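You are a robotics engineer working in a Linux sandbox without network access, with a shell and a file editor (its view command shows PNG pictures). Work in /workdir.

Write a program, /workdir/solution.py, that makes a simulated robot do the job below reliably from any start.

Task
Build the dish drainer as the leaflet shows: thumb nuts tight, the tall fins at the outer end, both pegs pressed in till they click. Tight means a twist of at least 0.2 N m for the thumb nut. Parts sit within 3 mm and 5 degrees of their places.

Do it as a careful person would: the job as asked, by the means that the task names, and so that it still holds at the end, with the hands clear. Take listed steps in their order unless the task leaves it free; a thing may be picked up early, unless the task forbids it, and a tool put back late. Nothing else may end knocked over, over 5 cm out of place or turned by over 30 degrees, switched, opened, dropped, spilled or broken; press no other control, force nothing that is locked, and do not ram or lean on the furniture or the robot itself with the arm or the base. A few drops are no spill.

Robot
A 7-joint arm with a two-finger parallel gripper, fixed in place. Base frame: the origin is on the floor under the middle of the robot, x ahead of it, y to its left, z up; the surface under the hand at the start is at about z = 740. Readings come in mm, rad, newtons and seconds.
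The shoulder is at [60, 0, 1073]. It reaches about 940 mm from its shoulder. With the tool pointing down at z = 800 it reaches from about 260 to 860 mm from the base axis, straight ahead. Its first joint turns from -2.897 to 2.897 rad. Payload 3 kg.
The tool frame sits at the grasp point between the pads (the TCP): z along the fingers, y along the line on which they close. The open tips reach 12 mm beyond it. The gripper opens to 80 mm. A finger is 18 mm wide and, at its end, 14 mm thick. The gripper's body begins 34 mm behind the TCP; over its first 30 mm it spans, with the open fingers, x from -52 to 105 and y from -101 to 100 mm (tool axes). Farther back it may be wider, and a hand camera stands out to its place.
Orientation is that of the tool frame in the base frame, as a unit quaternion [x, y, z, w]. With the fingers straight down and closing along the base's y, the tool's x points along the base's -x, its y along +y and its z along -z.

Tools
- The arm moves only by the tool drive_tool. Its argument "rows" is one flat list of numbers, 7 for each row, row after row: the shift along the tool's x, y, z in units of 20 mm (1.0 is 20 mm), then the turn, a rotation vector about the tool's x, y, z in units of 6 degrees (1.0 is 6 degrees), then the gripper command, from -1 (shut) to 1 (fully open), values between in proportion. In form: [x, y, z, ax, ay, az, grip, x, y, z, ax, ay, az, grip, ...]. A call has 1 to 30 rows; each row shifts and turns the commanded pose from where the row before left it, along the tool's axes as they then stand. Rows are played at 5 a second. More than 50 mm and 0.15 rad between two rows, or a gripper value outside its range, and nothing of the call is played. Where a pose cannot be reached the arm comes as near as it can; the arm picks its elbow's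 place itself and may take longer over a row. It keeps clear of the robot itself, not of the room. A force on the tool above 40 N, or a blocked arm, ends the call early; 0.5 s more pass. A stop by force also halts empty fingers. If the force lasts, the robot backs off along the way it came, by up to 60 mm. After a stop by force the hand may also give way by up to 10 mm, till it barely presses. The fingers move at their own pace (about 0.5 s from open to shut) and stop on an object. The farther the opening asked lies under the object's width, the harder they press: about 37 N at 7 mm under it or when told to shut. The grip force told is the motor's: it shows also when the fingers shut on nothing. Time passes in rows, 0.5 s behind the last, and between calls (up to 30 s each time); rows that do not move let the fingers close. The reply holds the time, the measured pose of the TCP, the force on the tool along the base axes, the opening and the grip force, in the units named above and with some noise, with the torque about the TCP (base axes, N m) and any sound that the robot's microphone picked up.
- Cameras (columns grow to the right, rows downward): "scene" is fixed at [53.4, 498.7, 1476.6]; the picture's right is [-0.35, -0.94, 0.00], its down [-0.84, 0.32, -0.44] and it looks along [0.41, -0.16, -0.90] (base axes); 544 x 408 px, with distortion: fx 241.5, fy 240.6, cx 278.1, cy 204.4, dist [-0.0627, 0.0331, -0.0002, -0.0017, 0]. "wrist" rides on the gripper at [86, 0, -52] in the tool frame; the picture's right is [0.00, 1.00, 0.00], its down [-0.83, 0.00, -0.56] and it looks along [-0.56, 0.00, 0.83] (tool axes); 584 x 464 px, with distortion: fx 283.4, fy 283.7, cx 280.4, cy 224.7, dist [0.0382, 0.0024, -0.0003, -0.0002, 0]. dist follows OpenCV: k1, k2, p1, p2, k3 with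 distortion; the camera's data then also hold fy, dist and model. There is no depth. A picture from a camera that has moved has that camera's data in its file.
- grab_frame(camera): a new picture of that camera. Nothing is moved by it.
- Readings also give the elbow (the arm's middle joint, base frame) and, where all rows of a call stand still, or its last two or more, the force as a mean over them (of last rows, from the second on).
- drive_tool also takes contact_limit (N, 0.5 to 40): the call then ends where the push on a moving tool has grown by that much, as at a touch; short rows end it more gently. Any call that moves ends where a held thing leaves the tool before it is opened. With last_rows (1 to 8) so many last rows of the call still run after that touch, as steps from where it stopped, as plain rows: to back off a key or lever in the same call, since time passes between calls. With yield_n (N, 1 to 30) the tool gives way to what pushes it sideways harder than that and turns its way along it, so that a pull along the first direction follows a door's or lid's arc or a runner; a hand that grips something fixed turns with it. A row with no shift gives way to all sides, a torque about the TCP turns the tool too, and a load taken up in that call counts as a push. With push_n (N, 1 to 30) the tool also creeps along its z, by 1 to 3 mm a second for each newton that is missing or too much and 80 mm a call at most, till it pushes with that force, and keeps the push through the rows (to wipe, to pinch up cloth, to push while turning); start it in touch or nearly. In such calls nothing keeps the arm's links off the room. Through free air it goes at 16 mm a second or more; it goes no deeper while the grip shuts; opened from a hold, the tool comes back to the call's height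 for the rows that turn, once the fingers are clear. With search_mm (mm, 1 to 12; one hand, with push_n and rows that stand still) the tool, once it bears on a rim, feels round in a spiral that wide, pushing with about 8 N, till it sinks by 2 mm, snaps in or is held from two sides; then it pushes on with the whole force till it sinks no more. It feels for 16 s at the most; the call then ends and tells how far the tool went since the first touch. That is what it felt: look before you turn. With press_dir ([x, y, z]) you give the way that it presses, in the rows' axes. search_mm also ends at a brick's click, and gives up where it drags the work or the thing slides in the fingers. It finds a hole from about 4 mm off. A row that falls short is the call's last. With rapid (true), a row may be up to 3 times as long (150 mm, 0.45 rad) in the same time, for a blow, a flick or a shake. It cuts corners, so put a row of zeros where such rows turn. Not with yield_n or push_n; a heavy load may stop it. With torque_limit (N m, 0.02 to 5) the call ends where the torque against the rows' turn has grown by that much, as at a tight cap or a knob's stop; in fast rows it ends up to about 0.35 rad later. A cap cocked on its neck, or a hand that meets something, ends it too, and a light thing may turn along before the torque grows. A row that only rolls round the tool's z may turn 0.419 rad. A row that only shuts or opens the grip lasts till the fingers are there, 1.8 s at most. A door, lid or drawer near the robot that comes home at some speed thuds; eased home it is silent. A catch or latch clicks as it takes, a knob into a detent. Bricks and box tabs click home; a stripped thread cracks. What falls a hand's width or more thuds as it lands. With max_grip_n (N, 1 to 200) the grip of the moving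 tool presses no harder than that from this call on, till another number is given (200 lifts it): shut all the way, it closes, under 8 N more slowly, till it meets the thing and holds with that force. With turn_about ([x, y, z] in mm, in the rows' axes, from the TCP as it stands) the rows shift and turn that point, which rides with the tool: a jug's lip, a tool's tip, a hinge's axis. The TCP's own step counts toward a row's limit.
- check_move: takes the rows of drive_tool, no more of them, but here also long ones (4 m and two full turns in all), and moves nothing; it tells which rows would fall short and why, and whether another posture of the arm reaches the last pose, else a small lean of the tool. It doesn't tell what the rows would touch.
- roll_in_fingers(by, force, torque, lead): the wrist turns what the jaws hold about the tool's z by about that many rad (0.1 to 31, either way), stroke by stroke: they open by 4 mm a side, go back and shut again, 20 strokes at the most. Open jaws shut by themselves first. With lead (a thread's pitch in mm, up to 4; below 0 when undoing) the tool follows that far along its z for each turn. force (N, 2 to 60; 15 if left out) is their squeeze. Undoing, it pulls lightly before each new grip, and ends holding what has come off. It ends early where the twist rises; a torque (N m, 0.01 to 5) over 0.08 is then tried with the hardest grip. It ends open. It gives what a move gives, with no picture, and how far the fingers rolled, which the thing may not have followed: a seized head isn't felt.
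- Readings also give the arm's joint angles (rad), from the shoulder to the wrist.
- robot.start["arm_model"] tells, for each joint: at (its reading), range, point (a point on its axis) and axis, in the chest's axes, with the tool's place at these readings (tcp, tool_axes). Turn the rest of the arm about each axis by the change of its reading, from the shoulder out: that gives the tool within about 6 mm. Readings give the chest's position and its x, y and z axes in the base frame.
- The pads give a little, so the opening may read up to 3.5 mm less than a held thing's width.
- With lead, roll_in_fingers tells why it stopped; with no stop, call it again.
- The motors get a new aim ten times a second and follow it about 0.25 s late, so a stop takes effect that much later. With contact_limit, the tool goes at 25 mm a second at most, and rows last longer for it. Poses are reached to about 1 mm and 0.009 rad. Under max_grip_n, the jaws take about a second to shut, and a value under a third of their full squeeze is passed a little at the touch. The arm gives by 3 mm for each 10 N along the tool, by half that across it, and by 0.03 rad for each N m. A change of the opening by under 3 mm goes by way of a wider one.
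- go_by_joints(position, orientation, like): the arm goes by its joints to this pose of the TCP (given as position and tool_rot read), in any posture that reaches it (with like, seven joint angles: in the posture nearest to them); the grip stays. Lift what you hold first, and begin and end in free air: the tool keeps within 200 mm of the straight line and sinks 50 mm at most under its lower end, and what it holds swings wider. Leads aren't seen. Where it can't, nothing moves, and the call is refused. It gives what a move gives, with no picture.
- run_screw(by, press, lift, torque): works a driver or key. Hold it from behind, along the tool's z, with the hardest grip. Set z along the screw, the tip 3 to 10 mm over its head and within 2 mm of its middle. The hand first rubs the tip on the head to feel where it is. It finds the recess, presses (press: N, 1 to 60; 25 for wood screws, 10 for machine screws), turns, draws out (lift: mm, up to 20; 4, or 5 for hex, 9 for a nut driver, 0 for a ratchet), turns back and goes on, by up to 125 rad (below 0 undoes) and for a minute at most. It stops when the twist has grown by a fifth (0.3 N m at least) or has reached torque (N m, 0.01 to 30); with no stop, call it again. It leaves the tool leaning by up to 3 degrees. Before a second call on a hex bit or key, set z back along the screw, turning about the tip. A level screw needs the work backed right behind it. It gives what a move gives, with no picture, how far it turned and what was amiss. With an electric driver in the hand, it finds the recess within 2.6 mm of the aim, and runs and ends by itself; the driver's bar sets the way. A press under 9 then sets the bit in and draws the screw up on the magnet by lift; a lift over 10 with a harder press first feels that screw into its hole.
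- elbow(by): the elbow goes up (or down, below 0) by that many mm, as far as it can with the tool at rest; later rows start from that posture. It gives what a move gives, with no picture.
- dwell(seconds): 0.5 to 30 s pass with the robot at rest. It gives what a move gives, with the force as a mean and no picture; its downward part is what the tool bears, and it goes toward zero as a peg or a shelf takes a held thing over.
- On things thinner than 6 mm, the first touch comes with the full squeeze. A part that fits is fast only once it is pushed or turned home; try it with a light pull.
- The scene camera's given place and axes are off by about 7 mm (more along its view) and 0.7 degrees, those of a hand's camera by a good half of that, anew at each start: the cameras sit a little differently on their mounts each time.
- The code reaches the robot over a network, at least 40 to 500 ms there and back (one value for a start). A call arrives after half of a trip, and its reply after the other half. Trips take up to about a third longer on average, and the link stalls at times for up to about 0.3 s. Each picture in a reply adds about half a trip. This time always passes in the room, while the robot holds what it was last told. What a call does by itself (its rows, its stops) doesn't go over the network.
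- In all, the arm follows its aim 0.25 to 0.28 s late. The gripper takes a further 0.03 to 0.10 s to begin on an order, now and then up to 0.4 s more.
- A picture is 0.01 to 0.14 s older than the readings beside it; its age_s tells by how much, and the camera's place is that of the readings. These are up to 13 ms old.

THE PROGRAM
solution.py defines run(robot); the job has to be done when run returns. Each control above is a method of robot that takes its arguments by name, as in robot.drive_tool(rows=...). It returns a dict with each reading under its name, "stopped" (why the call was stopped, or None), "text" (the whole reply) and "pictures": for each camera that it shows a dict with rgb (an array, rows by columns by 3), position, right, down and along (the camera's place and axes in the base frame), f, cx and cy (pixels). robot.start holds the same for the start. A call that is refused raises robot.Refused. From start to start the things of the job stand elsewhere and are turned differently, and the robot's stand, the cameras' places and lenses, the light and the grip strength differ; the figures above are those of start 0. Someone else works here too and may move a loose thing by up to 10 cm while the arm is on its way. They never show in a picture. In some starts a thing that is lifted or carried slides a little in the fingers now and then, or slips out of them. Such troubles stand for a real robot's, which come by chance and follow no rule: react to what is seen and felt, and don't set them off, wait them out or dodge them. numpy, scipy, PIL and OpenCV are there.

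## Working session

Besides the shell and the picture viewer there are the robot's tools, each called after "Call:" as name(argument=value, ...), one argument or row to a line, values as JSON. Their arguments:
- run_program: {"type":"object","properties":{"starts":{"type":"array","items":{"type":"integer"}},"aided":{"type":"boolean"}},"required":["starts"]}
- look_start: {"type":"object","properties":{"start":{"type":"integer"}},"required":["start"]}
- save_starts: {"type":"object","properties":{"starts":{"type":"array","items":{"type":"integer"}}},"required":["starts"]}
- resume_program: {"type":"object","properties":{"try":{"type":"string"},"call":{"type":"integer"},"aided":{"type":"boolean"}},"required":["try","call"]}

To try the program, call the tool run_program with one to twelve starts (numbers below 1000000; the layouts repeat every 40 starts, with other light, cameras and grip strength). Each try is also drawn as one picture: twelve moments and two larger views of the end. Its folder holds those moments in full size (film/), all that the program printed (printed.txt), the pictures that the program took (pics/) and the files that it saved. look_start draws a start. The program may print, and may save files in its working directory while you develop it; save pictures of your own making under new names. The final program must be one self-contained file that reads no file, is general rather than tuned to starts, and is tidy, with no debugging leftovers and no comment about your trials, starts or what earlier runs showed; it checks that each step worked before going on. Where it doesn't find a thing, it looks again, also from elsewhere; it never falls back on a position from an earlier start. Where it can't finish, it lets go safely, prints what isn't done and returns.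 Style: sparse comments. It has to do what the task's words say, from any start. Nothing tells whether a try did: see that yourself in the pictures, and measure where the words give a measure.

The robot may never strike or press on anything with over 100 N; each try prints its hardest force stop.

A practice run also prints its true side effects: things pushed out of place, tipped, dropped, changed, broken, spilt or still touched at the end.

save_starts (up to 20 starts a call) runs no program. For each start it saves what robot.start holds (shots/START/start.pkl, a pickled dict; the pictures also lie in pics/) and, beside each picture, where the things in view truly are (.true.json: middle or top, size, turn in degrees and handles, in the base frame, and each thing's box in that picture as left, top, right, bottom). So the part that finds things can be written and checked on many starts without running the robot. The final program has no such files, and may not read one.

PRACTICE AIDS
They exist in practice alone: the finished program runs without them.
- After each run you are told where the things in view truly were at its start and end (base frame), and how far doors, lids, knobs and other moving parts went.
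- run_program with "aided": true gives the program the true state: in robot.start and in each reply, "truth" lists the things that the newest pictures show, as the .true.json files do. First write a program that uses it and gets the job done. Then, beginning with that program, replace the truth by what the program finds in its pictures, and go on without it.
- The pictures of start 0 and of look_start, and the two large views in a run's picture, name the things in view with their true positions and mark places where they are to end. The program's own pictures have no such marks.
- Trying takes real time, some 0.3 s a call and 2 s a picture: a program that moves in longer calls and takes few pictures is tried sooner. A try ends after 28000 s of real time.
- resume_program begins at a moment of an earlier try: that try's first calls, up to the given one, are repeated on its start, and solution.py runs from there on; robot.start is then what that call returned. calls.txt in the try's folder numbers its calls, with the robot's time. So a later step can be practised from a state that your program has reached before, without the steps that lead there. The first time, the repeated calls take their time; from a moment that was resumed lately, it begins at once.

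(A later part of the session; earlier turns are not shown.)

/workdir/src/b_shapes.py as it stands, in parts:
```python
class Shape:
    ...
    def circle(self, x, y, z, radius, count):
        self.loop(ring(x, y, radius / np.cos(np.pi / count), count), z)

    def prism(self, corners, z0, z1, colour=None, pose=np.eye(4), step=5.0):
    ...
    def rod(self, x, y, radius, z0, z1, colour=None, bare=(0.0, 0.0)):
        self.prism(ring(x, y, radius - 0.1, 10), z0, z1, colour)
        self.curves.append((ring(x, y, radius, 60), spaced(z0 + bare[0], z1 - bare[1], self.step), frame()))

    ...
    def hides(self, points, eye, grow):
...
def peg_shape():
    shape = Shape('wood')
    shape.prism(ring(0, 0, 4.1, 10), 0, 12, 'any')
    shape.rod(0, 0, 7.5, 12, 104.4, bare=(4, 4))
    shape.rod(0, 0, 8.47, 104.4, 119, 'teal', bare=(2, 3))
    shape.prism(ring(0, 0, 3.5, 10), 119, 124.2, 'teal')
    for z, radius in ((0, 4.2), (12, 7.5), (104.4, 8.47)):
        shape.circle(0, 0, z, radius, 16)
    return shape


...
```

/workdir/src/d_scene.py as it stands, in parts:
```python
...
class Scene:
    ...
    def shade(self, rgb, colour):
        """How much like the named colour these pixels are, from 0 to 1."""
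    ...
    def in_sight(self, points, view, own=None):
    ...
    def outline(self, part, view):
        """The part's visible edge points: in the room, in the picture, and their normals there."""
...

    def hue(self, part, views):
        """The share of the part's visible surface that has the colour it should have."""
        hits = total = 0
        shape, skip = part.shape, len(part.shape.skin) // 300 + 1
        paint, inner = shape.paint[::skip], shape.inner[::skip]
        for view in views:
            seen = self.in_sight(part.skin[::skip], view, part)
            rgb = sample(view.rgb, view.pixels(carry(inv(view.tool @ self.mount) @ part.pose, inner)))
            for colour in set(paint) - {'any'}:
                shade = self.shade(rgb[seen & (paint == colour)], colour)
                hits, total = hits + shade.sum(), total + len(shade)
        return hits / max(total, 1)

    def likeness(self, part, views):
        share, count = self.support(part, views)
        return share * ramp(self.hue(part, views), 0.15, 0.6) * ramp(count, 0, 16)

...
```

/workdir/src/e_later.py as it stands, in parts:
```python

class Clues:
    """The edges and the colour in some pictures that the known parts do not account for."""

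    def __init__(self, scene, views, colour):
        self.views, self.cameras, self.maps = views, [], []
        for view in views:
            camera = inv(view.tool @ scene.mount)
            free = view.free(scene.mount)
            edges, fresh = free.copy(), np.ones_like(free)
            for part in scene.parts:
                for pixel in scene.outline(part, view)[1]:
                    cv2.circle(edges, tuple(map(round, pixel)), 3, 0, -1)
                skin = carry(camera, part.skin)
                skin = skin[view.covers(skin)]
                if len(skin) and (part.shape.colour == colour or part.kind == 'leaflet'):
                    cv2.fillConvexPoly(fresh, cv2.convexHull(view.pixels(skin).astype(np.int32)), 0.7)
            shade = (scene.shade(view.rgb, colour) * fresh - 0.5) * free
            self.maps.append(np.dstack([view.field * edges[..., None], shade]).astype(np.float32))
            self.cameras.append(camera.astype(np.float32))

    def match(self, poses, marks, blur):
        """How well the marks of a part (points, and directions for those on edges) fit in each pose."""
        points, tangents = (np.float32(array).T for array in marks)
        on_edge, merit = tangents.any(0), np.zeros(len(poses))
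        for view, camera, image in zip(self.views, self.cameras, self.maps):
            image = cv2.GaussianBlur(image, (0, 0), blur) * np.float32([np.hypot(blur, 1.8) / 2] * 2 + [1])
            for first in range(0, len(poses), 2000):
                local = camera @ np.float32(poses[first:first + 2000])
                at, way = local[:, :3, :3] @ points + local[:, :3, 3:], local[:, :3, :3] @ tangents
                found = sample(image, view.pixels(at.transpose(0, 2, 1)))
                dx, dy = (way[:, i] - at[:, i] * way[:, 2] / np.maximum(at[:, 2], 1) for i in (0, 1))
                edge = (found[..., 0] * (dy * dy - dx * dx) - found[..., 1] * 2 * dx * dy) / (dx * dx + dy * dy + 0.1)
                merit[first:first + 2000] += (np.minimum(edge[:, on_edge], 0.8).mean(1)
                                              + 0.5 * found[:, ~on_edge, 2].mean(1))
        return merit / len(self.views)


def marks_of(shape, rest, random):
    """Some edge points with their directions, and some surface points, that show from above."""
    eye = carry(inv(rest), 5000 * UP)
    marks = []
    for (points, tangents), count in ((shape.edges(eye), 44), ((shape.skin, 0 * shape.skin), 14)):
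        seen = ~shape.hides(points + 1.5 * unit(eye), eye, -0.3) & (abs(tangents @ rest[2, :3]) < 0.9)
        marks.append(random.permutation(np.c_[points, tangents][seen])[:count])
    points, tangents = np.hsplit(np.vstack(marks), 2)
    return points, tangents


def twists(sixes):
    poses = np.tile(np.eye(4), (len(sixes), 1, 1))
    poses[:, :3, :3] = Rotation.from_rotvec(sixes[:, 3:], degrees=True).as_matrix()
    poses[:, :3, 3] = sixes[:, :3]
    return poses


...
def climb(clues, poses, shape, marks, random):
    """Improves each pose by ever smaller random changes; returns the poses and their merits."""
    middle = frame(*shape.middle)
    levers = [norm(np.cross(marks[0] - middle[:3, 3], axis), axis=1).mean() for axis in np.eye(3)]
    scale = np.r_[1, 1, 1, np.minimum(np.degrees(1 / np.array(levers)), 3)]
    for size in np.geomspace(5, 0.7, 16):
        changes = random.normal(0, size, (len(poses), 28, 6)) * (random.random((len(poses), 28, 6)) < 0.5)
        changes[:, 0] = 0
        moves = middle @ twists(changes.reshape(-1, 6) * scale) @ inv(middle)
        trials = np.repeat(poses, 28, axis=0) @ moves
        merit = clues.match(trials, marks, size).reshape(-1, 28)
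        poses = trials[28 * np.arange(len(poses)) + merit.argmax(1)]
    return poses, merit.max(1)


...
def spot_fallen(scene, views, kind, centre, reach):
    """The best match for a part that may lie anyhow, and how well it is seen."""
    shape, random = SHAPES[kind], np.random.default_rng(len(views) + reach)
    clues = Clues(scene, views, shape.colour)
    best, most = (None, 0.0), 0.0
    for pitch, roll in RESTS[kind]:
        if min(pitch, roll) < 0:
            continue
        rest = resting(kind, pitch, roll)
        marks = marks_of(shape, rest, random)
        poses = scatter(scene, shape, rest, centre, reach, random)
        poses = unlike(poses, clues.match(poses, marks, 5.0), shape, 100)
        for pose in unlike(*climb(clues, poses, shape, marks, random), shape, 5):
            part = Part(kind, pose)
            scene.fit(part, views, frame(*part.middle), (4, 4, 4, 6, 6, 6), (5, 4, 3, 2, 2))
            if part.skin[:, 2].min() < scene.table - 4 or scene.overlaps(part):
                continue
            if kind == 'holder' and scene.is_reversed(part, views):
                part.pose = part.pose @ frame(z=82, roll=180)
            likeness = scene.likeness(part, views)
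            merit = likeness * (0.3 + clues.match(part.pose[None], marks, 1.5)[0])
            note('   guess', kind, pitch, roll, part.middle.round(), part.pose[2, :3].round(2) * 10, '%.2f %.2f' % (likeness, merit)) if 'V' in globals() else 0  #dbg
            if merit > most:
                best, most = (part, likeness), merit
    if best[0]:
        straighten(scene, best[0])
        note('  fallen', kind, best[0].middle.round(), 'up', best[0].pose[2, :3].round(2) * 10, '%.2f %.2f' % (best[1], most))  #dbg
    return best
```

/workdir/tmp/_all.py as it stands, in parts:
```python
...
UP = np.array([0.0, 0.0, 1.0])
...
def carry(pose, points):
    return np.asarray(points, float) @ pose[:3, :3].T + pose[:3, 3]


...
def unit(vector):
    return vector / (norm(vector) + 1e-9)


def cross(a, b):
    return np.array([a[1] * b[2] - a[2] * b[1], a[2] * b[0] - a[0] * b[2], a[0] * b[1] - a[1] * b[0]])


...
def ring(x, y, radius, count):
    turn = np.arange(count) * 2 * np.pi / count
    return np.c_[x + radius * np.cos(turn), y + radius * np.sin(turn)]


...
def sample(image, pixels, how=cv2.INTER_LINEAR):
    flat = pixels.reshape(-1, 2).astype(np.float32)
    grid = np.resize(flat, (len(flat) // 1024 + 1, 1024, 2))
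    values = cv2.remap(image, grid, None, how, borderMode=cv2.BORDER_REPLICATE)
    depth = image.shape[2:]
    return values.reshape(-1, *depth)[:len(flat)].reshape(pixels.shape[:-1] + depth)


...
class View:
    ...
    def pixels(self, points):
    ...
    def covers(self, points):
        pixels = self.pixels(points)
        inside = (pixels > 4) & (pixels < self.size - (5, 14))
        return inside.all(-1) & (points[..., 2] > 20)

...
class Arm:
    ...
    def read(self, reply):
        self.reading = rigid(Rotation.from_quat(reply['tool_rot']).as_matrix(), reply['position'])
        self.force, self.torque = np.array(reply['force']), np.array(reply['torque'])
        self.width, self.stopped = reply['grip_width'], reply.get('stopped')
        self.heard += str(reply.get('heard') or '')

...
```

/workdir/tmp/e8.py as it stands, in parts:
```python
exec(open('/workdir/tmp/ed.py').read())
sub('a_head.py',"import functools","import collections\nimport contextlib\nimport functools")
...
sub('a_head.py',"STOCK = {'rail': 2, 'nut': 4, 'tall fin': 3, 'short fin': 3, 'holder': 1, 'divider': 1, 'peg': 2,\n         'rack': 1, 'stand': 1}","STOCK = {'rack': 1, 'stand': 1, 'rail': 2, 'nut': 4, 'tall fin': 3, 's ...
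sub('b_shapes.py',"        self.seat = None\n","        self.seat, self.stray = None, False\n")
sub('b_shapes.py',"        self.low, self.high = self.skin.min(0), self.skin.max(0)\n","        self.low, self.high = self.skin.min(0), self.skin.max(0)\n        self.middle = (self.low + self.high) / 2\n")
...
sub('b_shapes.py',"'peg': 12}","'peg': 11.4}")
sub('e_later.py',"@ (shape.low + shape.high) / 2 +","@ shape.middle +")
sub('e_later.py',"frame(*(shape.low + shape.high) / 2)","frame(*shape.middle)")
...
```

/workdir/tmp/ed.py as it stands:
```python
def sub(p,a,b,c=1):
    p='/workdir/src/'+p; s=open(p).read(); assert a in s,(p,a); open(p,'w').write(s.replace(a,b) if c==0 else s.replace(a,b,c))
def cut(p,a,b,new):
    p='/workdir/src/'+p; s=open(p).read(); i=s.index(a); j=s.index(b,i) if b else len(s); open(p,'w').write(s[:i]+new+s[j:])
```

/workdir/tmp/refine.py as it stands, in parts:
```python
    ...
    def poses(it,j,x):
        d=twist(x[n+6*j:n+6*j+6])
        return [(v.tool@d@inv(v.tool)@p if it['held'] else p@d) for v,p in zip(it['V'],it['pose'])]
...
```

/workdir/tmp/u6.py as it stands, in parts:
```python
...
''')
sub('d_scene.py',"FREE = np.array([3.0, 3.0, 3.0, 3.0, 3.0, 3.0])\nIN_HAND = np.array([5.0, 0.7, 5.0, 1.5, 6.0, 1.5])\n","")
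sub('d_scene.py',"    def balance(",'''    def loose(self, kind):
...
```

```bash
cd /workdir; sed -n 291,530p src/h_job.py; cat src/x_common.py src/y_dev.py tmp/drop_tail.py
```

```text
        note('  search')  #dbg
        return self.is_down(stop)

    def slide_in(self, stop):
        """Lowers the held part at a stop, feeling for the opening if it catches."""
        arm, kind = self.arm, self.held.kind
        for scale in (1.0, 1.4, 1.8):
            self.travel(self.tool_for(stop, stop.engage + 28))
            view = self.look()
            self.measure_held(view)
            if stop.base:
                self.measure(stop.base, view)
            for height in (14, 8, 4):
                arm.go(self.tool_for(stop, stop.engage + height), step=6, turn=2)
                self.check_hold()
            if self.lower(stop) or self.lower(stop):
                return
            if stop.engage and (self.tap_around(stop, scale) if kind in ('peg', 'divider')
                                else self.feel_around(stop)):
                return
            arm.rise(stop.engage + 20 - self.height_over(stop), step=5)
            self.check_hold()
        raise Setback(f'the {kind} did not go in')

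    def press(self):
        arm = self.arm
        arm.heard = ''
        for _ in range(16):
            arm.rise(-1.3, step=0.7)
            note('  press', arm.force[2], arm.heard)  #dbg
            if 'snap' in arm.heard or 'click' in arm.heard:
                return
            self.check_hold()
            if arm.force[2] > 26:
                break
        arm.rise(30, step=3)
        raise Setback('the peg did not click')

    def set_down(self, stop):
        part = self.held
        note('  to', stop.base and stop.base.kind, stop.place(stop.pose)[:3, 3].round(), 'up', stop.pose[2, :3].round(1), 'tool', to_polar(self.tool_for(stop))[3:].round())  #dbg
        self.slide_in(stop)
        if stop.final and part.kind == 'peg':
            self.press()
        self.let_go(release(part.kind, self.grip, stop))
        part.pose, part.stray = stop.place(stop.rest), True
        if stop.base is None and stop.rest is not stop.pose:
            self.forget(part)

    def put_aside(self):
        """Sets the held part down anywhere, best where it stands upright."""
        part = self.held
        stops = relay_stops(Room(self.scene, part), part.kind)
        for stop in stops:
            stop.cost += 10 * (1 - stop.rest[2, 2])
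        _, stop = Planner(self.scene, part, stops).best_stop(inv(self.in_hand), self.grip, 0)
        if stop is None:
            raise Failed(f'there is no room to put the {part.kind} down')
        self.set_down(stop)

    def bring(self, parts, stops):
        """Takes one of the parts to one of the stops or a relay further; returns the part if it is there."""
        planners = [Planner(self.scene, part, stops) for part in parts]
        for relays in range(4):
            options = [(*planner.best_grip(part.pose, relays), part, planner)
                       for part, planner in zip(parts, planners)]
            _, grip, pose, part, planner = min(options, key=lambda option: option[0])
            if grip:
                part.pose = pose
                stop = planner.best_stop(grip.pose, grip, relays)[1]
                note('plan', relays) if relays else 0  #dbg
                self.pick(part, grip)
                self.set_down(stop)
                return None if relays else part
        raise NoWay(f'no way was found to pick up the {parts[0].kind}')


class Job(Hand):
    """The steps of the leaflet."""

    def open_steps(self):
        return [(kind, seat) for kind, seat in STEPS if not any(part.seat is seat for part in self.scene.parts)]

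    def move_holder(self, fin):
        """Brings the holder to where a fin that lies flat can be stood up on its rim."""
        scene, stops = self.scene, []
        holder, = scene.of('holder')
        home = holder.pose
        for stop in relay_stops(Room(scene, holder), 'holder'):
            if stop.pose[2, 2] > 0.99:
                holder.pose = stop.pose
                planner = Planner(scene, fin, rim_stops(holder, fin.kind))
                stop.cost = min(grip.cost + planner.best_stop(grip.pose, grip, 0)[0]
                                for grip in planner.grips if grip.width > 60)
                stops.append(stop)
        holder.pose = home
        note('move holder', sorted(round(min(s.cost, 99)) for s in stops)[:5])  #dbg
        self.holder_moved = bool(self.bring([holder], stops))

    def stroke(self, start, span, limit, sink=0.0):
        """Turns the nut by one stroke and goes back; tells if the twist reached the limit."""
        arm, light = self.arm, limit == SNUG
        arm.jaws(0, 9 if light else 200)
        if abs(arm.width - 24.8) > 2.5:
            raise Setback('the nut is not on its stud')
        free = arm.roll(span if light else min(span, 60), 20 if light else 3, sink, torque_limit=limit)
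        reached = not free and 'torque grew' in arm.stopped
        note('  stroke', limit, '%.0f' % (to_polar(start)[3] - to_polar(arm.pose)[3]), arm.width, arm.force, arm.torque[2], (arm.stopped or '')[8:50])  #dbg
        arm.jaws(34)
        arm.roll(to_polar(arm.aim)[3] - to_polar(start)[3], 23.9)
        arm.go(start)
        return reached

    def screw(self, nut):
        """Runs a nut down its stud, twists it firmly, and tests that it is tight."""
        arm = self.arm
        stud = to_polar(nut.pose @ frame(z=16) @ HAND_DOWN)[:3]
        low, high = Room(self.scene, nut).sweep(from_polar(*stud, 0))
        start, span = from_polar(*stud, high), high - low
        arm.opening = 36
        self.travel(shifted(start, 45 * UP))
        for height in (25, 12):
            arm.go(shifted(start, height * UP), step=10)
        arm.go(start, step=3, contact_limit=6)
        note('  sweep', low, high, (arm.pose - start)[:3, 3], arm.stopped)  #dbg
        try:
            for turned in np.arange(0, 3200, span):
                if self.stroke(start, span, SNUG, THREAD_PITCH * span / 360 + (turned < 300)):
                    self.stroke(start, span, FIRM)
                    self.stroke(start, span, FIRM)
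                    if self.stroke(start, span, TIGHT):
                        return
            raise Setback('a nut did not get tight')
        except Setback:
            self.forget(nut)
            raise
        finally:
            self.let_go(36)

    def is_seated(self, part, views):
        scene, seat = self.scene, self.slab.pose @ part.seat
        scene.fit(part, views, seat, (1, 1, 1, 0.3, 3 if part.kind in FIN_HEIGHTS else 0.3, 0.3), (6, 4, 3, 2))
        shift, turn = norm(part.middle - carry(seat, part.shape.middle)), norm(untwist(inv(seat) @ part.pose)[3:])
        likeness = scene.likeness(part, views)
        note('  sits', part.kind, untwist(inv(seat) @ part.pose).round(1), '%.2f' % likeness)  #dbg
        part.pose = seat
        if part.kind == 'holder' and scene.is_reversed(part, views):
            return False
        return shift < 2.7 and turn < 4.5 and likeness > 0.35

    def check(self, part, views):
        """Makes sure that a part is in its seat, if in doubt from close by; else its step is open again."""
        if self.is_seated(part, views):
            return True
        views = self.look_over(part.middle, 230)
        self.scene.settle(self.slab, views, 1, 0.3)
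        self.follow_slab()
        if self.is_seated(part, views):
            return True
        note('  WARN not seated', part.kind)  #dbg
        self.forget(part)
        return False

    def attempt(self, kind, seat):
        if self.held:
            self.put_aside()
        self.find_all()
        loose = self.scene.loose(kind)
        parts = [part for part in loose if part.stray] or loose
        try:
            part = self.bring(parts, seat_stops(self.slab, kind, seat))
        except NoWay:
            if self.forget_what_is_gone(self.look_over(parts[0].middle)):
                return
            if kind in FIN_HEIGHTS and parts[0].pose[2, 2] < 0.8 and not self.holder_moved:
                return self.move_holder(parts[0])
            raise
        if part:
            part.seat = seat
            if kind == 'nut':
                self.screw(part)
            view = self.look()
            with contextlib.suppress(Setback):
                self.measure(self.slab, view)
            self.check(part, [view])

    def install(self, kind, seat):
        self.holder_moved = False
        for _ in range(12):
            try:
                self.attempt(kind, seat)
            except Setback as setback:
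                print(f'Trying again: {setback}.')
                note('  SETBACK', setback)  #dbg
            if any(part.seat is seat for part in self.scene.parts):
                return
        raise Failed(f'the {kind} could not be put in its place')

    def inspect(self):
        """Looks the drainer over once more for parts that have been pushed out of place."""
        views = [view for x in (-60, 120) for view in self.look_over(carry(self.slab.pose, (x, 0, 45)))]
        self.scene.settle(self.slab, views, 2, 1)
        self.follow_slab()
        for part in list(self.scene.parts):
            if part.seat is not None and part.kind not in ('rail', 'nut', 'peg'):
                self.check(part, self.scene.best_views(part, views, 3))

    def give_up(self):
        with contextlib.suppress(Failed, Setback):
            if self.held:
                self.put_aside()
        if self.held:
            self.arm.rise(self.scene.table - self.arm.pose[2, 3], step=4, contact_limit=4)
            self.let_go(self.grip.opening)


def run(robot):
    robot = Spy(robot)  #dbg
    grips.cache_clear()
    job = Job(robot)
    try:
        job.survey()
        for _ in range(3):
            for kind, seat in job.open_steps():
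                job.install(kind, seat)
            job.inspect()
            if not job.open_steps():
                print('The drainer is built.')
                return
    except (Failed, robot.Refused) as trouble:
        print(f'Stopped: {trouble}.')
        job.give_up()
    print('Not done:', ', '.join(kind for kind, _ in job.open_steps()))
KINDS={'drainer slab':'slab','notched rail':'rail','tall plate fin':'tall fin','short plate fin':'short fin','cutlery holder':'holder','cutlery divider':'divider','drying peg':'peg','thumb nut':'nut','peg holder':'stand','fin holder':'rack'}
def true_parts(things):
    out=[]
    for t in things:
        k=KINDS.get(t['name'])
        if k: out.append(Part(k,frame(t['centre'][0],t['centre'][1],t['foot_top_z'][0]+(17 if k=='slab' else 0),t.get('yaw',0))))
    return out
def overlay(scene,view,parts=None,k=2):
    im=cv2.resize(view.rgb[:,:,::-1].astype(np.uint8),None,fx=k,fy=k,interpolation=cv2.INTER_CUBIC)
    for part in (scene.parts if parts is None else parts):
        _,px,n=scene.outline(part,view)
        if not len(px): continue
        off,st=view.nearest_edges(px,n,2)
        for p,o,s in zip(px,off,st):
            cv2.circle(im,tuple(int(a) for a in np.round((p*k+(k-1)/2)*16)),10*k,(0,255,0) if abs(o)<1 and s>2.5 else (255,0,255),-1,cv2.LINE_AA,4)
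    return im[::-1,::-1].copy()
import pickle,traceback,time
np.set_printoptions(suppress=True,precision=1,linewidth=200)
SPY=None
def note(*a): print('%4.0f'%(SPY.last['time_s'] if SPY else 0),*[round(float(x),2) if isinstance(x,(float,np.floating)) else x for x in a],file=LOG,flush=True)
LOG=open('log.txt','w') if 'lib' not in globals().get('__mode__','') else None
class Spy:
    def __init__(s,robot):
        global SPY; SPY=s
        s.r=robot; s.start=robot.start; s.Refused=robot.Refused; s.n=0; s.last=robot.start; s.truth=robot.start.get('truth',[])
    def __getattr__(s,name):
        f=getattr(s.r,name)
        def call(**kw):
            o=f(**kw); s.n+=1
            if 'position' in o: s.last=o
            if 'truth' in o: s.truth=o['truth']
            if o.get('heard'): note('  HEARD',o['heard'])
            s.reply=o
            return o
        return call
_look=Hand.look
def look(self):
    v=_look(self); r=self.arm.robot; n=r.n
    o={**r.last,**r.reply,'mount':self.scene.mount,'tint':self.scene.tint,'parts':[(p.kind,p.pose,p.seat) for p in self.scene.parts],'held':self.scene.parts.index(self.held) if self.held else None}
    pickle.dump(o,open('p%04d.pkl'%n,'wb')); note('  [p%04d]'%n)
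    return v
Hand.look=look
_run=run
def run(robot):
    try: _run(robot)
    except Exception: note(traceback.format_exc()); print(traceback.format_exc()[-600:])
    note('END')
# practice only: lets parts go on purpose, to exercise the recovery
RNG=np.random.default_rng(); DROP={'left':None,'armed':False}
P={'rail':0,'nut':0,'tall fin':0.15,'short fin':0.15,'holder':0.6,'divider':0.8,'peg':0.7}
_play=Arm.play
def play(self,rows,**o):
    if DROP['left'] is not None and self.opening==0 and np.any(rows):
        k=DROP['left']
        if k<len(rows):
            DROP['left']=None
            if k: _play(self,rows[:k],**o)
            if RNG.random()<0.7:
                a=RNG.uniform(0,6.3); self.aim=self.pose; DROP['left']=None
                if self.aim[2,3]<900: self.rise(25)
                self.go(self.aim@twist([0,0,0,25*np.cos(a),25*np.sin(a),0]))
            self.opening=min(80,self.width+14); _play(self,[np.zeros(6)]); note('  DROPPED',self.pose[:3,3].round())
            self.opening=0; _play(self,[np.zeros(6)]*3)
            self.stopped='the held thing left the tool'; self.aim=self.pose
            return False
        DROP['left']=k-len(rows)-3
        if DROP['left']<0: DROP['left']=0
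    return _play(self,rows,**o)
Arm.play=play
_pick=Hand.pick
def pick(self,part,grip):
    _j=self.arm.jaws
    def jaws(opening,squeeze=200):
        _j(opening,squeeze)
        if opening==0 and DROP['armed']: DROP['armed']=False; DROP['left']=int(RNG.integers(5,22))
    self.arm.jaws=jaws
    try: _pick(self,part,grip)
    finally: self.arm.jaws=_j
Hand.pick=pick
_look2=Hand.look
def look(self):
    DROP['left']=None if self.held else DROP['left']
    return _look2(self)
Hand.look=look
Job.screw=lambda self,nut: None
_check=Job.check
Job.check=lambda self,part,views: True if part.kind=='nut' else _check(self,part,views)
def _run(robot):
    robot=Spy(robot); job=Job(robot); job.survey()
    for kind,seat in STEPS:
        if SPY.last['time_s']>1000: break
        if kind=='nut': continue
        DROP['armed']=RNG.random()<P[kind]; DROP['left']=None; t=SPY.last['time_s']
        try: job.install(kind,seat)
        except Failed as e:
            note('FAILED',kind,e); print('FAILED',kind,e); job.give_up()
            lost=[p for p in job.scene.loose(kind) if p.stray]
            for p in lost: p.kind='x'
            STOCK[kind]=len(job.scene.of(kind))
            if kind=='rail': break
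```

```bash
cd /workdir; cat tmp/ov.py tmp/t8.py tmp/lib.py tmp/t4.py tmp/sm.py tmp/ed.py; ls runs | tail -30
```

```text
exec(open('/workdir/tmp/lib.py').read())
# ov.py out cols scale files...
def scene_of(v):
    sc=Scene(); sc.mount=v.o['mount']
    for k,p,s in v.o['parts']:
        q=Part(k,p); q.seat=s; sc.parts.append(q)
    sc.table=sc.of('slab')[0].pose[2,3]-17 if sc.of('slab') else 740
    return sc
if __name__=='__main__':
    out,cols,k=sys.argv[1],int(sys.argv[2]),float(sys.argv[3]); ims=[]
    for f in sys.argv[4:]:
        v=load(f); im=cv2.resize(overlay(scene_of(v),v,[] if 'RAW' in os.environ else None),None,fx=k/2,fy=k/2,interpolation=cv2.INTER_AREA)
        cv2.putText(im,f.split('/')[-1][:-4],(3,16),0,0.55,(0,0,255),2); ims.append(im)
    while len(ims)%cols: ims.append(np.zeros_like(ims[0]))
    cv2.imwrite(out,np.vstack([np.hstack(ims[i:i+cols]) for i in range(0,len(ims),cols)]))
__name__='x'; exec(open('/workdir/tmp/ov.py').read())
# t8.py kind half run:pic:pic:pic ... : refit from close views and show crops
kind,half=sys.argv[1],float(sys.argv[2]); rows=[]
for a in sys.argv[3:]:
    r,*ns=a.split(':'); d=glob.glob('/workdir/runs/'+r[:3]+'_start'+r[3:])[0]; vs=[load(f'{d}/p{int(n):04d}.pkl') for n in ns]
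    sc=scene_of(vs[0]); sc.tint=vs[0].o['tint']; g=sc.parts.pop(); sc.border=None
    p,l=spot_fallen(sc,vs,kind,g.middle,40); p=p or g; print(r,sc.support(p,vs),sc.hue(p,vs)); ims=[]
    for v in vs:
        cam=inv(v.tool@sc.mount); c=v.pixels(carry(cam,p.middle)); h=283*half/norm(carry(cam,p.middle)); k=190/h
        im=cv2.warpAffine(v.rgb[:,:,::-1].astype(np.uint8),np.float32([[k,0,k*(h-c[0])],[0,k,k*(h-c[1])]]),(380,380),flags=cv2.INTER_CUBIC)
        for q in sc.outline(p,v)[1]: cv2.circle(im,tuple(map(round,(q-c+h)*k)),1,(0,0,255),-1)
        ims.append(im[::-1,::-1])
    rows.append(np.hstack(ims))
cv2.imwrite('/workdir/tmp/o1.png',np.vstack(rows))
import glob,pickle,time,sys,os
_src=''.join(open(f).read() for f in sorted(glob.glob('/workdir/src/[a-w]_*.py')))
open('/workdir/tmp/_all.py','w').write(_src)
exec(compile(_src,'/workdir/tmp/_all.py','exec'))
np.set_printoptions(suppress=True,precision=2,linewidth=200)
def note(*a): print(*a) if 'QUIET' not in os.environ else 0
exec(open('/workdir/src/x_common.py').read())
def load(f):
    o=pickle.load(open(f,'rb')); v=View(o['pictures']['wrist'],o['grip_width']); v.o=o; return v
STARTS=(0,1,3,4,8,10,12,22,24,30,32,38)
def survey(s): return [load(f'/workdir/runs/009_start{s}/{n}.pkl') for n in 'v0 v1 v2 v3 v4 v5 c0 c1 c2 c3'.split()]
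def truths(views):
    seen={}
    for v in views:
        for t in v.o.get('truth',[]): seen[(t['name'],tuple(t['centre']))]=t
    return list(seen.values())
GT=pickle.load(open('/workdir/tmp/gt.pkl','rb'))
def gt_scene(s):
    sc=Scene(); sc.mount=GT[s][0].copy(); sc.parts=[Part(k,p) for k,p in GT[s][1]]; sc.table=sc.of('slab')[0].pose[2,3]-17; return sc
__name__='x'; exec(open('/workdir/tmp/ov.py').read()); V=1
kind=sys.argv[1]; vs=[load(f) for f in sys.argv[2:]]; sc=scene_of(vs[0]); sc.tint=vs[0].o['tint']
if 'RM' in os.environ: sc.parts=sc.parts[:-1]
c=np.mean([(v.tool@sc.mount@frame(z=310))[:3,3] for v in vs],0); t=time.time()
p,l=spot_fallen(sc,vs,kind,c,190); print(time.time()-t)
cv2.imwrite('tmp/o1.png',np.hstack([cv2.resize(overlay(sc,v,[p]),None,fx=.5,fy=.5,interpolation=cv2.INTER_AREA) for v in vs]))
import sys,glob,re
nums=lambda s:[float(x) for x in re.findall(r'-?\d+\.?\d*',s)]
for d in sorted(sum([glob.glob('/workdir/runs/%s*'%a) for a in sys.argv[1:]],[])):
    try: L=open(d+'/log.txt').read().splitlines()
    except: print(d,'no log'); continue
    print('==',d.split('/')[-1],L[-1].strip())
    cur=''; n=0; pic=''; rec=False
    for i,l in enumerate(L):
        w=l.split()
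        if '[p' in l: pic=w[1][3:6]
        if ' pick ' in l: cur=' '.join(w[2:4]).split('[')[0][:7]; n=0
        bad=any(k in l for k in('GONE','LOST','travel','Error','File "','WARN','FAILED','move holder',' rack ' if i>35 else '@@')) or ('HEARD' in l and 'snap' not in l and 'thud' not in l)
        if 'SETBACK' in l and 'slipped' not in l and 'moved' not in l: bad=True
        if 'LOST' in l: l=('drop ' if 'DROPPED' in ''.join(L[i-3:i]) else 'SLIP ')+l[l.index('['):l.index(']')+1]; l=w[0]+' '+l
        if 'fallen' in l and 'fallen' not in ''.join(L[i+1:i+6]): bad=True
        if ' to ' in l and 'slab' not in l: bad=True
        if 'found' in l and i>35: bad=True
        if 'down [' in l: n+=1; bad=n==5
        if 'sits' in l:
            v=nums(l.split('[')[1]); bad=max(map(abs,v[:6]))>2.4 or v[6]<0.5
        if 'in hand' in l and 'in hand' not in L[i-1] and i+1<len(L):
            a,b=nums(l.split('hand')[1]),nums(L[i+1].split('hand')[1]); 
            if b[0]>a[0]+0.1 or max(a[0],b[0])<0.45: bad=True; l=l.split('[')[0]+' ->'+L[i+1].split('hand')[1]
        if '  slab [' in l: v=nums(l.split('[')[1]); bad=max(map(abs,v[:2]))>1.5 or v[3]<0.6
        if 'seen' in l: v=nums(l.split('seen')[1]); bad=v[0]<0.55 or max(map(abs,v[1:]))>3
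        if bad: print('  ',cur,pic,re.sub(r'\.(?=[ \]])','',re.sub(' +',' ',l)).replace('-0 ','0 ')[:130])
def sub(p,a,b,c=1):
    p='/workdir/src/'+p; s=open(p).read(); assert a in s,(p,a); open(p,'w').write(s.replace(a,b) if c==0 else s.replace(a,b,c))
def cut(p,a,b,new):
    p='/workdir/src/'+p; s=open(p).read(); i=s.index(a); j=s.index(b,i) if b else len(s); open(p,'w').write(s[:i]+new+s[j:])
019_start55
020_start44
020_start46
021_start56
021_start57
021_start58
021_start59
021_start60
021_start61
021_start62
021_start63
021_start64
021_start65
021_start66
021_start67
022_start56
022_start58
022_start62
023_start68
023_start69
023_start70
023_start71
023_start72
023_start73
023_start74
023_start75
023_start76
023_start77
023_start78
023_start79
```

```bash
cd /workdir; export OMP_NUM_THREADS=1; sed -i 's/        q=Part(k,p); q.seat=s; sc.parts.append(q)/        if k!="x": q=Part(k,p); q.seat=s; sc.parts.append(q)/' tmp/ov.py; python3 tmp/t8.py peg 80 02368:331:333:335 02375:389:391:393
```

```text
  fallen peg [676. -33. 749.] up [-10.   0.  -0.] 0.55 0.41
02368 (np.float64(0.64), 250) 0.53872055
  fallen peg [ 558. -117.  750.] up [-9.9  0.   1.1] 0.58 0.44
02375 (np.float64(0.569672131147541), 244) 0.7855231
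```

View /workdir/tmp/o1.png

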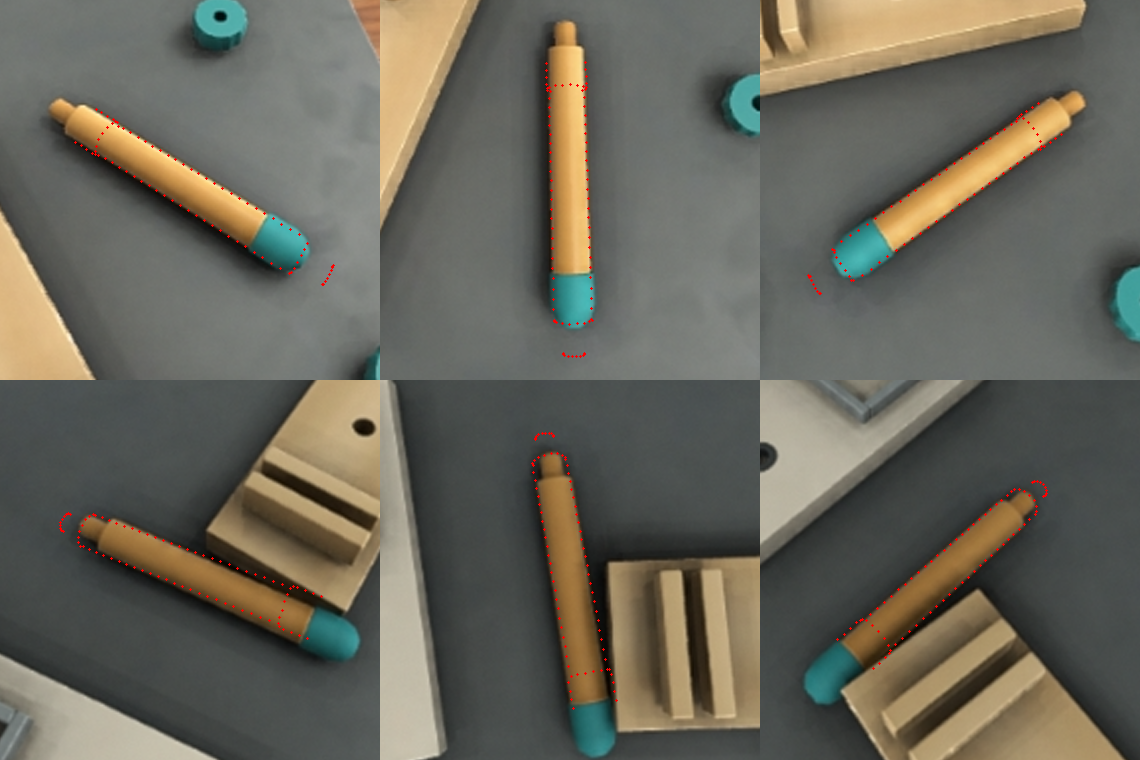

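```bash
cd /workdir; export OMP_NUM_THREADS=1; cat > tmp/e9.py <<'EOF'
exec(open('/workdir/tmp/ed.py').read())
cut('e_later.py','class Clues','def twists','''class Clues:
    """The edges and the colours in some pictures that the known parts do not account for."""

    def __init__(self, scene, views, colours):
        self.views, self.cameras, self.maps = views, [], []
        for view in views:
            camera, free = inv(view.tool @ scene.mount), view.free(scene.mount)
            edges, fresh = free.copy(), {colour: np.ones_like(free) for colour in colours}
            for part in scene.parts:
                for pixel in scene.outline(part, view)[1]:
                    cv2.circle(edges, tuple(map(round, pixel)), 3, 0, -1)
                skin = carry(camera, part.skin)
                hull = view.pixels(skin[view.covers(skin)]).astype(np.int32)
                for colour in colours:
                    if len(hull) and (part.shape.colour == colour or part.kind == 'leaflet'):
                        cv2.fillConvexPoly(fresh[colour], cv2.convexHull(hull), 0.7)
            shades = [(scene.shade(view.rgb, colour) * fresh[colour] - 0.5) * free for colour in colours]
            self.maps.append(np.dstack([view.field * edges[..., None], *shades]).astype(np.float32))
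            self.cameras.append(camera.astype(np.float32))

    def match(self, poses, marks, blur):
        """How well the marks of a part fit in each of the poses."""
        points, tangents, layers = np.float32(marks[:, :3].T), np.float32(marks[:, 3:6].T), marks[:, 6]
        painted, merit = np.flatnonzero(layers), np.zeros(len(poses))
        for view, camera, image in zip(self.views, self.cameras, self.maps):
            image = cv2.GaussianBlur(image, (0, 0), blur)
            image[..., :2] *= np.hypot(blur, 1.8) / 2
            for first in range(0, len(poses), 2000):
                local = camera @ np.float32(poses[first:first + 2000])
                at, way = local[:, :3, :3] @ points + local[:, :3, 3:], local[:, :3, :3] @ tangents
                found = sample(image, view.pixels(at.transpose(0, 2, 1)))
                dx, dy = (way[:, i] - at[:, i] * way[:, 2] / np.maximum(at[:, 2], 1) for i in (0, 1))
                edge = found[..., 0] * (dy * dy - dx * dx) - found[..., 1] * 2 * dx * dy
                edge = np.minimum(edge / (dx * dx + dy * dy + 0.1), 0.8)[:, layers == 0]
                colour = found[:, painted, layers[painted].astype(int)]
                merit[first:first + 2000] += edge.mean(1) + 0.5 * colour.mean(1)
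        return merit / len(self.views)


def marks_of(shape, rest, colours, random):
    """Points that show from above, each with the direction of its edge or the layer of its colour."""
    eye = carry(inv(rest), 5000 * UP)
    groups = [(*shape.edges(eye), 0, 44)]
    for layer, colour in enumerate(colours, 2):
        points = shape.skin[shape.paint == colour]
        groups.append((points, 0 * points, layer, 14))
    marks = []
    for points, tangents, layer, count in groups:
        seen = ~shape.hides(points + 1.5 * unit(eye), eye, -0.3) & (abs(tangents @ rest[2, :3]) < 0.9)
        marks.append(random.permutation(np.c_[points, tangents, np.full(len(points), layer)][seen])[:count])
    return np.vstack(marks)


''')
sub('e_later.py','np.cross(marks[0] - middle','np.cross(marks[:, :3] - middle')
sub('e_later.py','''    clues = Clues(scene, views, shape.colour)
''','''    colours = sorted(set(shape.paint) - {'any'})
    clues = Clues(scene, views, colours)
''')
sub('e_later.py','marks_of(shape, rest, random)','marks_of(shape, rest, colours, random)')
cut('d_scene.py','    def hue(','    def likeness','''    def hue(self, part, views):
        """How far the part's visible surface has the colours it should have, from 0 to 1."""
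        shape, skip = part.shape, len(part.shape.skin) // 300 + 1
        paint, inner = shape.paint[::skip], shape.inner[::skip]
        shades = {colour: [] for colour in set(paint) - {'any'}}
        for view in views:
            seen = self.in_sight(part.skin[::skip], view, part)
            rgb = sample(view.rgb, view.pixels(carry(inv(view.tool @ self.mount) @ part.pose, inner)))
            for colour, found in shades.items():
                found.extend(self.shade(rgb[seen & (paint == colour)], colour))
        weights = [min(len(found), 20) + 1e-6 for found in shades.values()]
        return np.average([np.mean(found or 0) for found in shades.values()], weights=weights)

''')
sub('b_shapes.py',"    shape.prism(ring(0, 0, 4.1, 10), 0, 12, 'any')\n","    shape.rod(0, 0, 4.2, 0, 12, 'any', bare=(2, 2))\n")
EOF
python3 tmp/e9.py; python3 tmp/t8.py peg 80 02368:331:333:335 02375:389:391:393; cat tmp/ft.py
```

```text
  fallen peg [685. -33. 749.] up [-10.  -0.   0.] 0.88 0.84
02368 (np.float64(0.8661710037174721), 269) 0.950139194726944
  fallen peg [ 547. -116.  749.] up [-10.  -0.   0.] 0.87 0.79
02375 (np.float64(0.8725868725868726), 259) 0.9310525357723236
import sys,glob,re,pickle,numpy as np
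K={'rail':'notched rail','tall fin':'tall plate fin','short fin':'short plate fin','holder':'cutlery holder','divider':'cutlery divider','peg':'drying peg','nut':'thumb nut'}
nums=lambda s:[float(x) for x in re.findall(r'-?\d+\.?\d*',s)]
n=0
for d in sorted(sum([glob.glob('/workdir/runs/%s*'%a) for a in sys.argv[1:]],[])):
    L=open(d+'/log.txt').read().splitlines()
    for i,l in enumerate(L):
        if '[p' in l: pic=l.split('[')[1][:5]
        if ' fallen ' in l:
            kind=l.split('fallen ')[1].split(' [')[0]; v=nums(l[l.index('['):]); T=[t for t in pickle.load(open(f'{d}/{pic}.pkl','rb')).get('truth',[]) if t['name']==K[kind]]
            if not T: print(d[-7:],pic,l,'no truth'); continue
            t=min(T,key=lambda t:np.linalg.norm(np.array(t['centre'])-v[:3])); e=np.array(t['centre'])-v[:3]; tilt=np.degrees(np.arccos(np.clip(v[5]/10,-1,1))); n+=1
            if abs(e).max()>2.5 or (abs(tilt-t['tilt'])>7 and not(kind=='divider' and abs(180-tilt-t['tilt'])<7)): print(d[-7:],pic,re.sub(' +',' ',l),'err',e,'true tilt',t['tilt'])
print(n)
```

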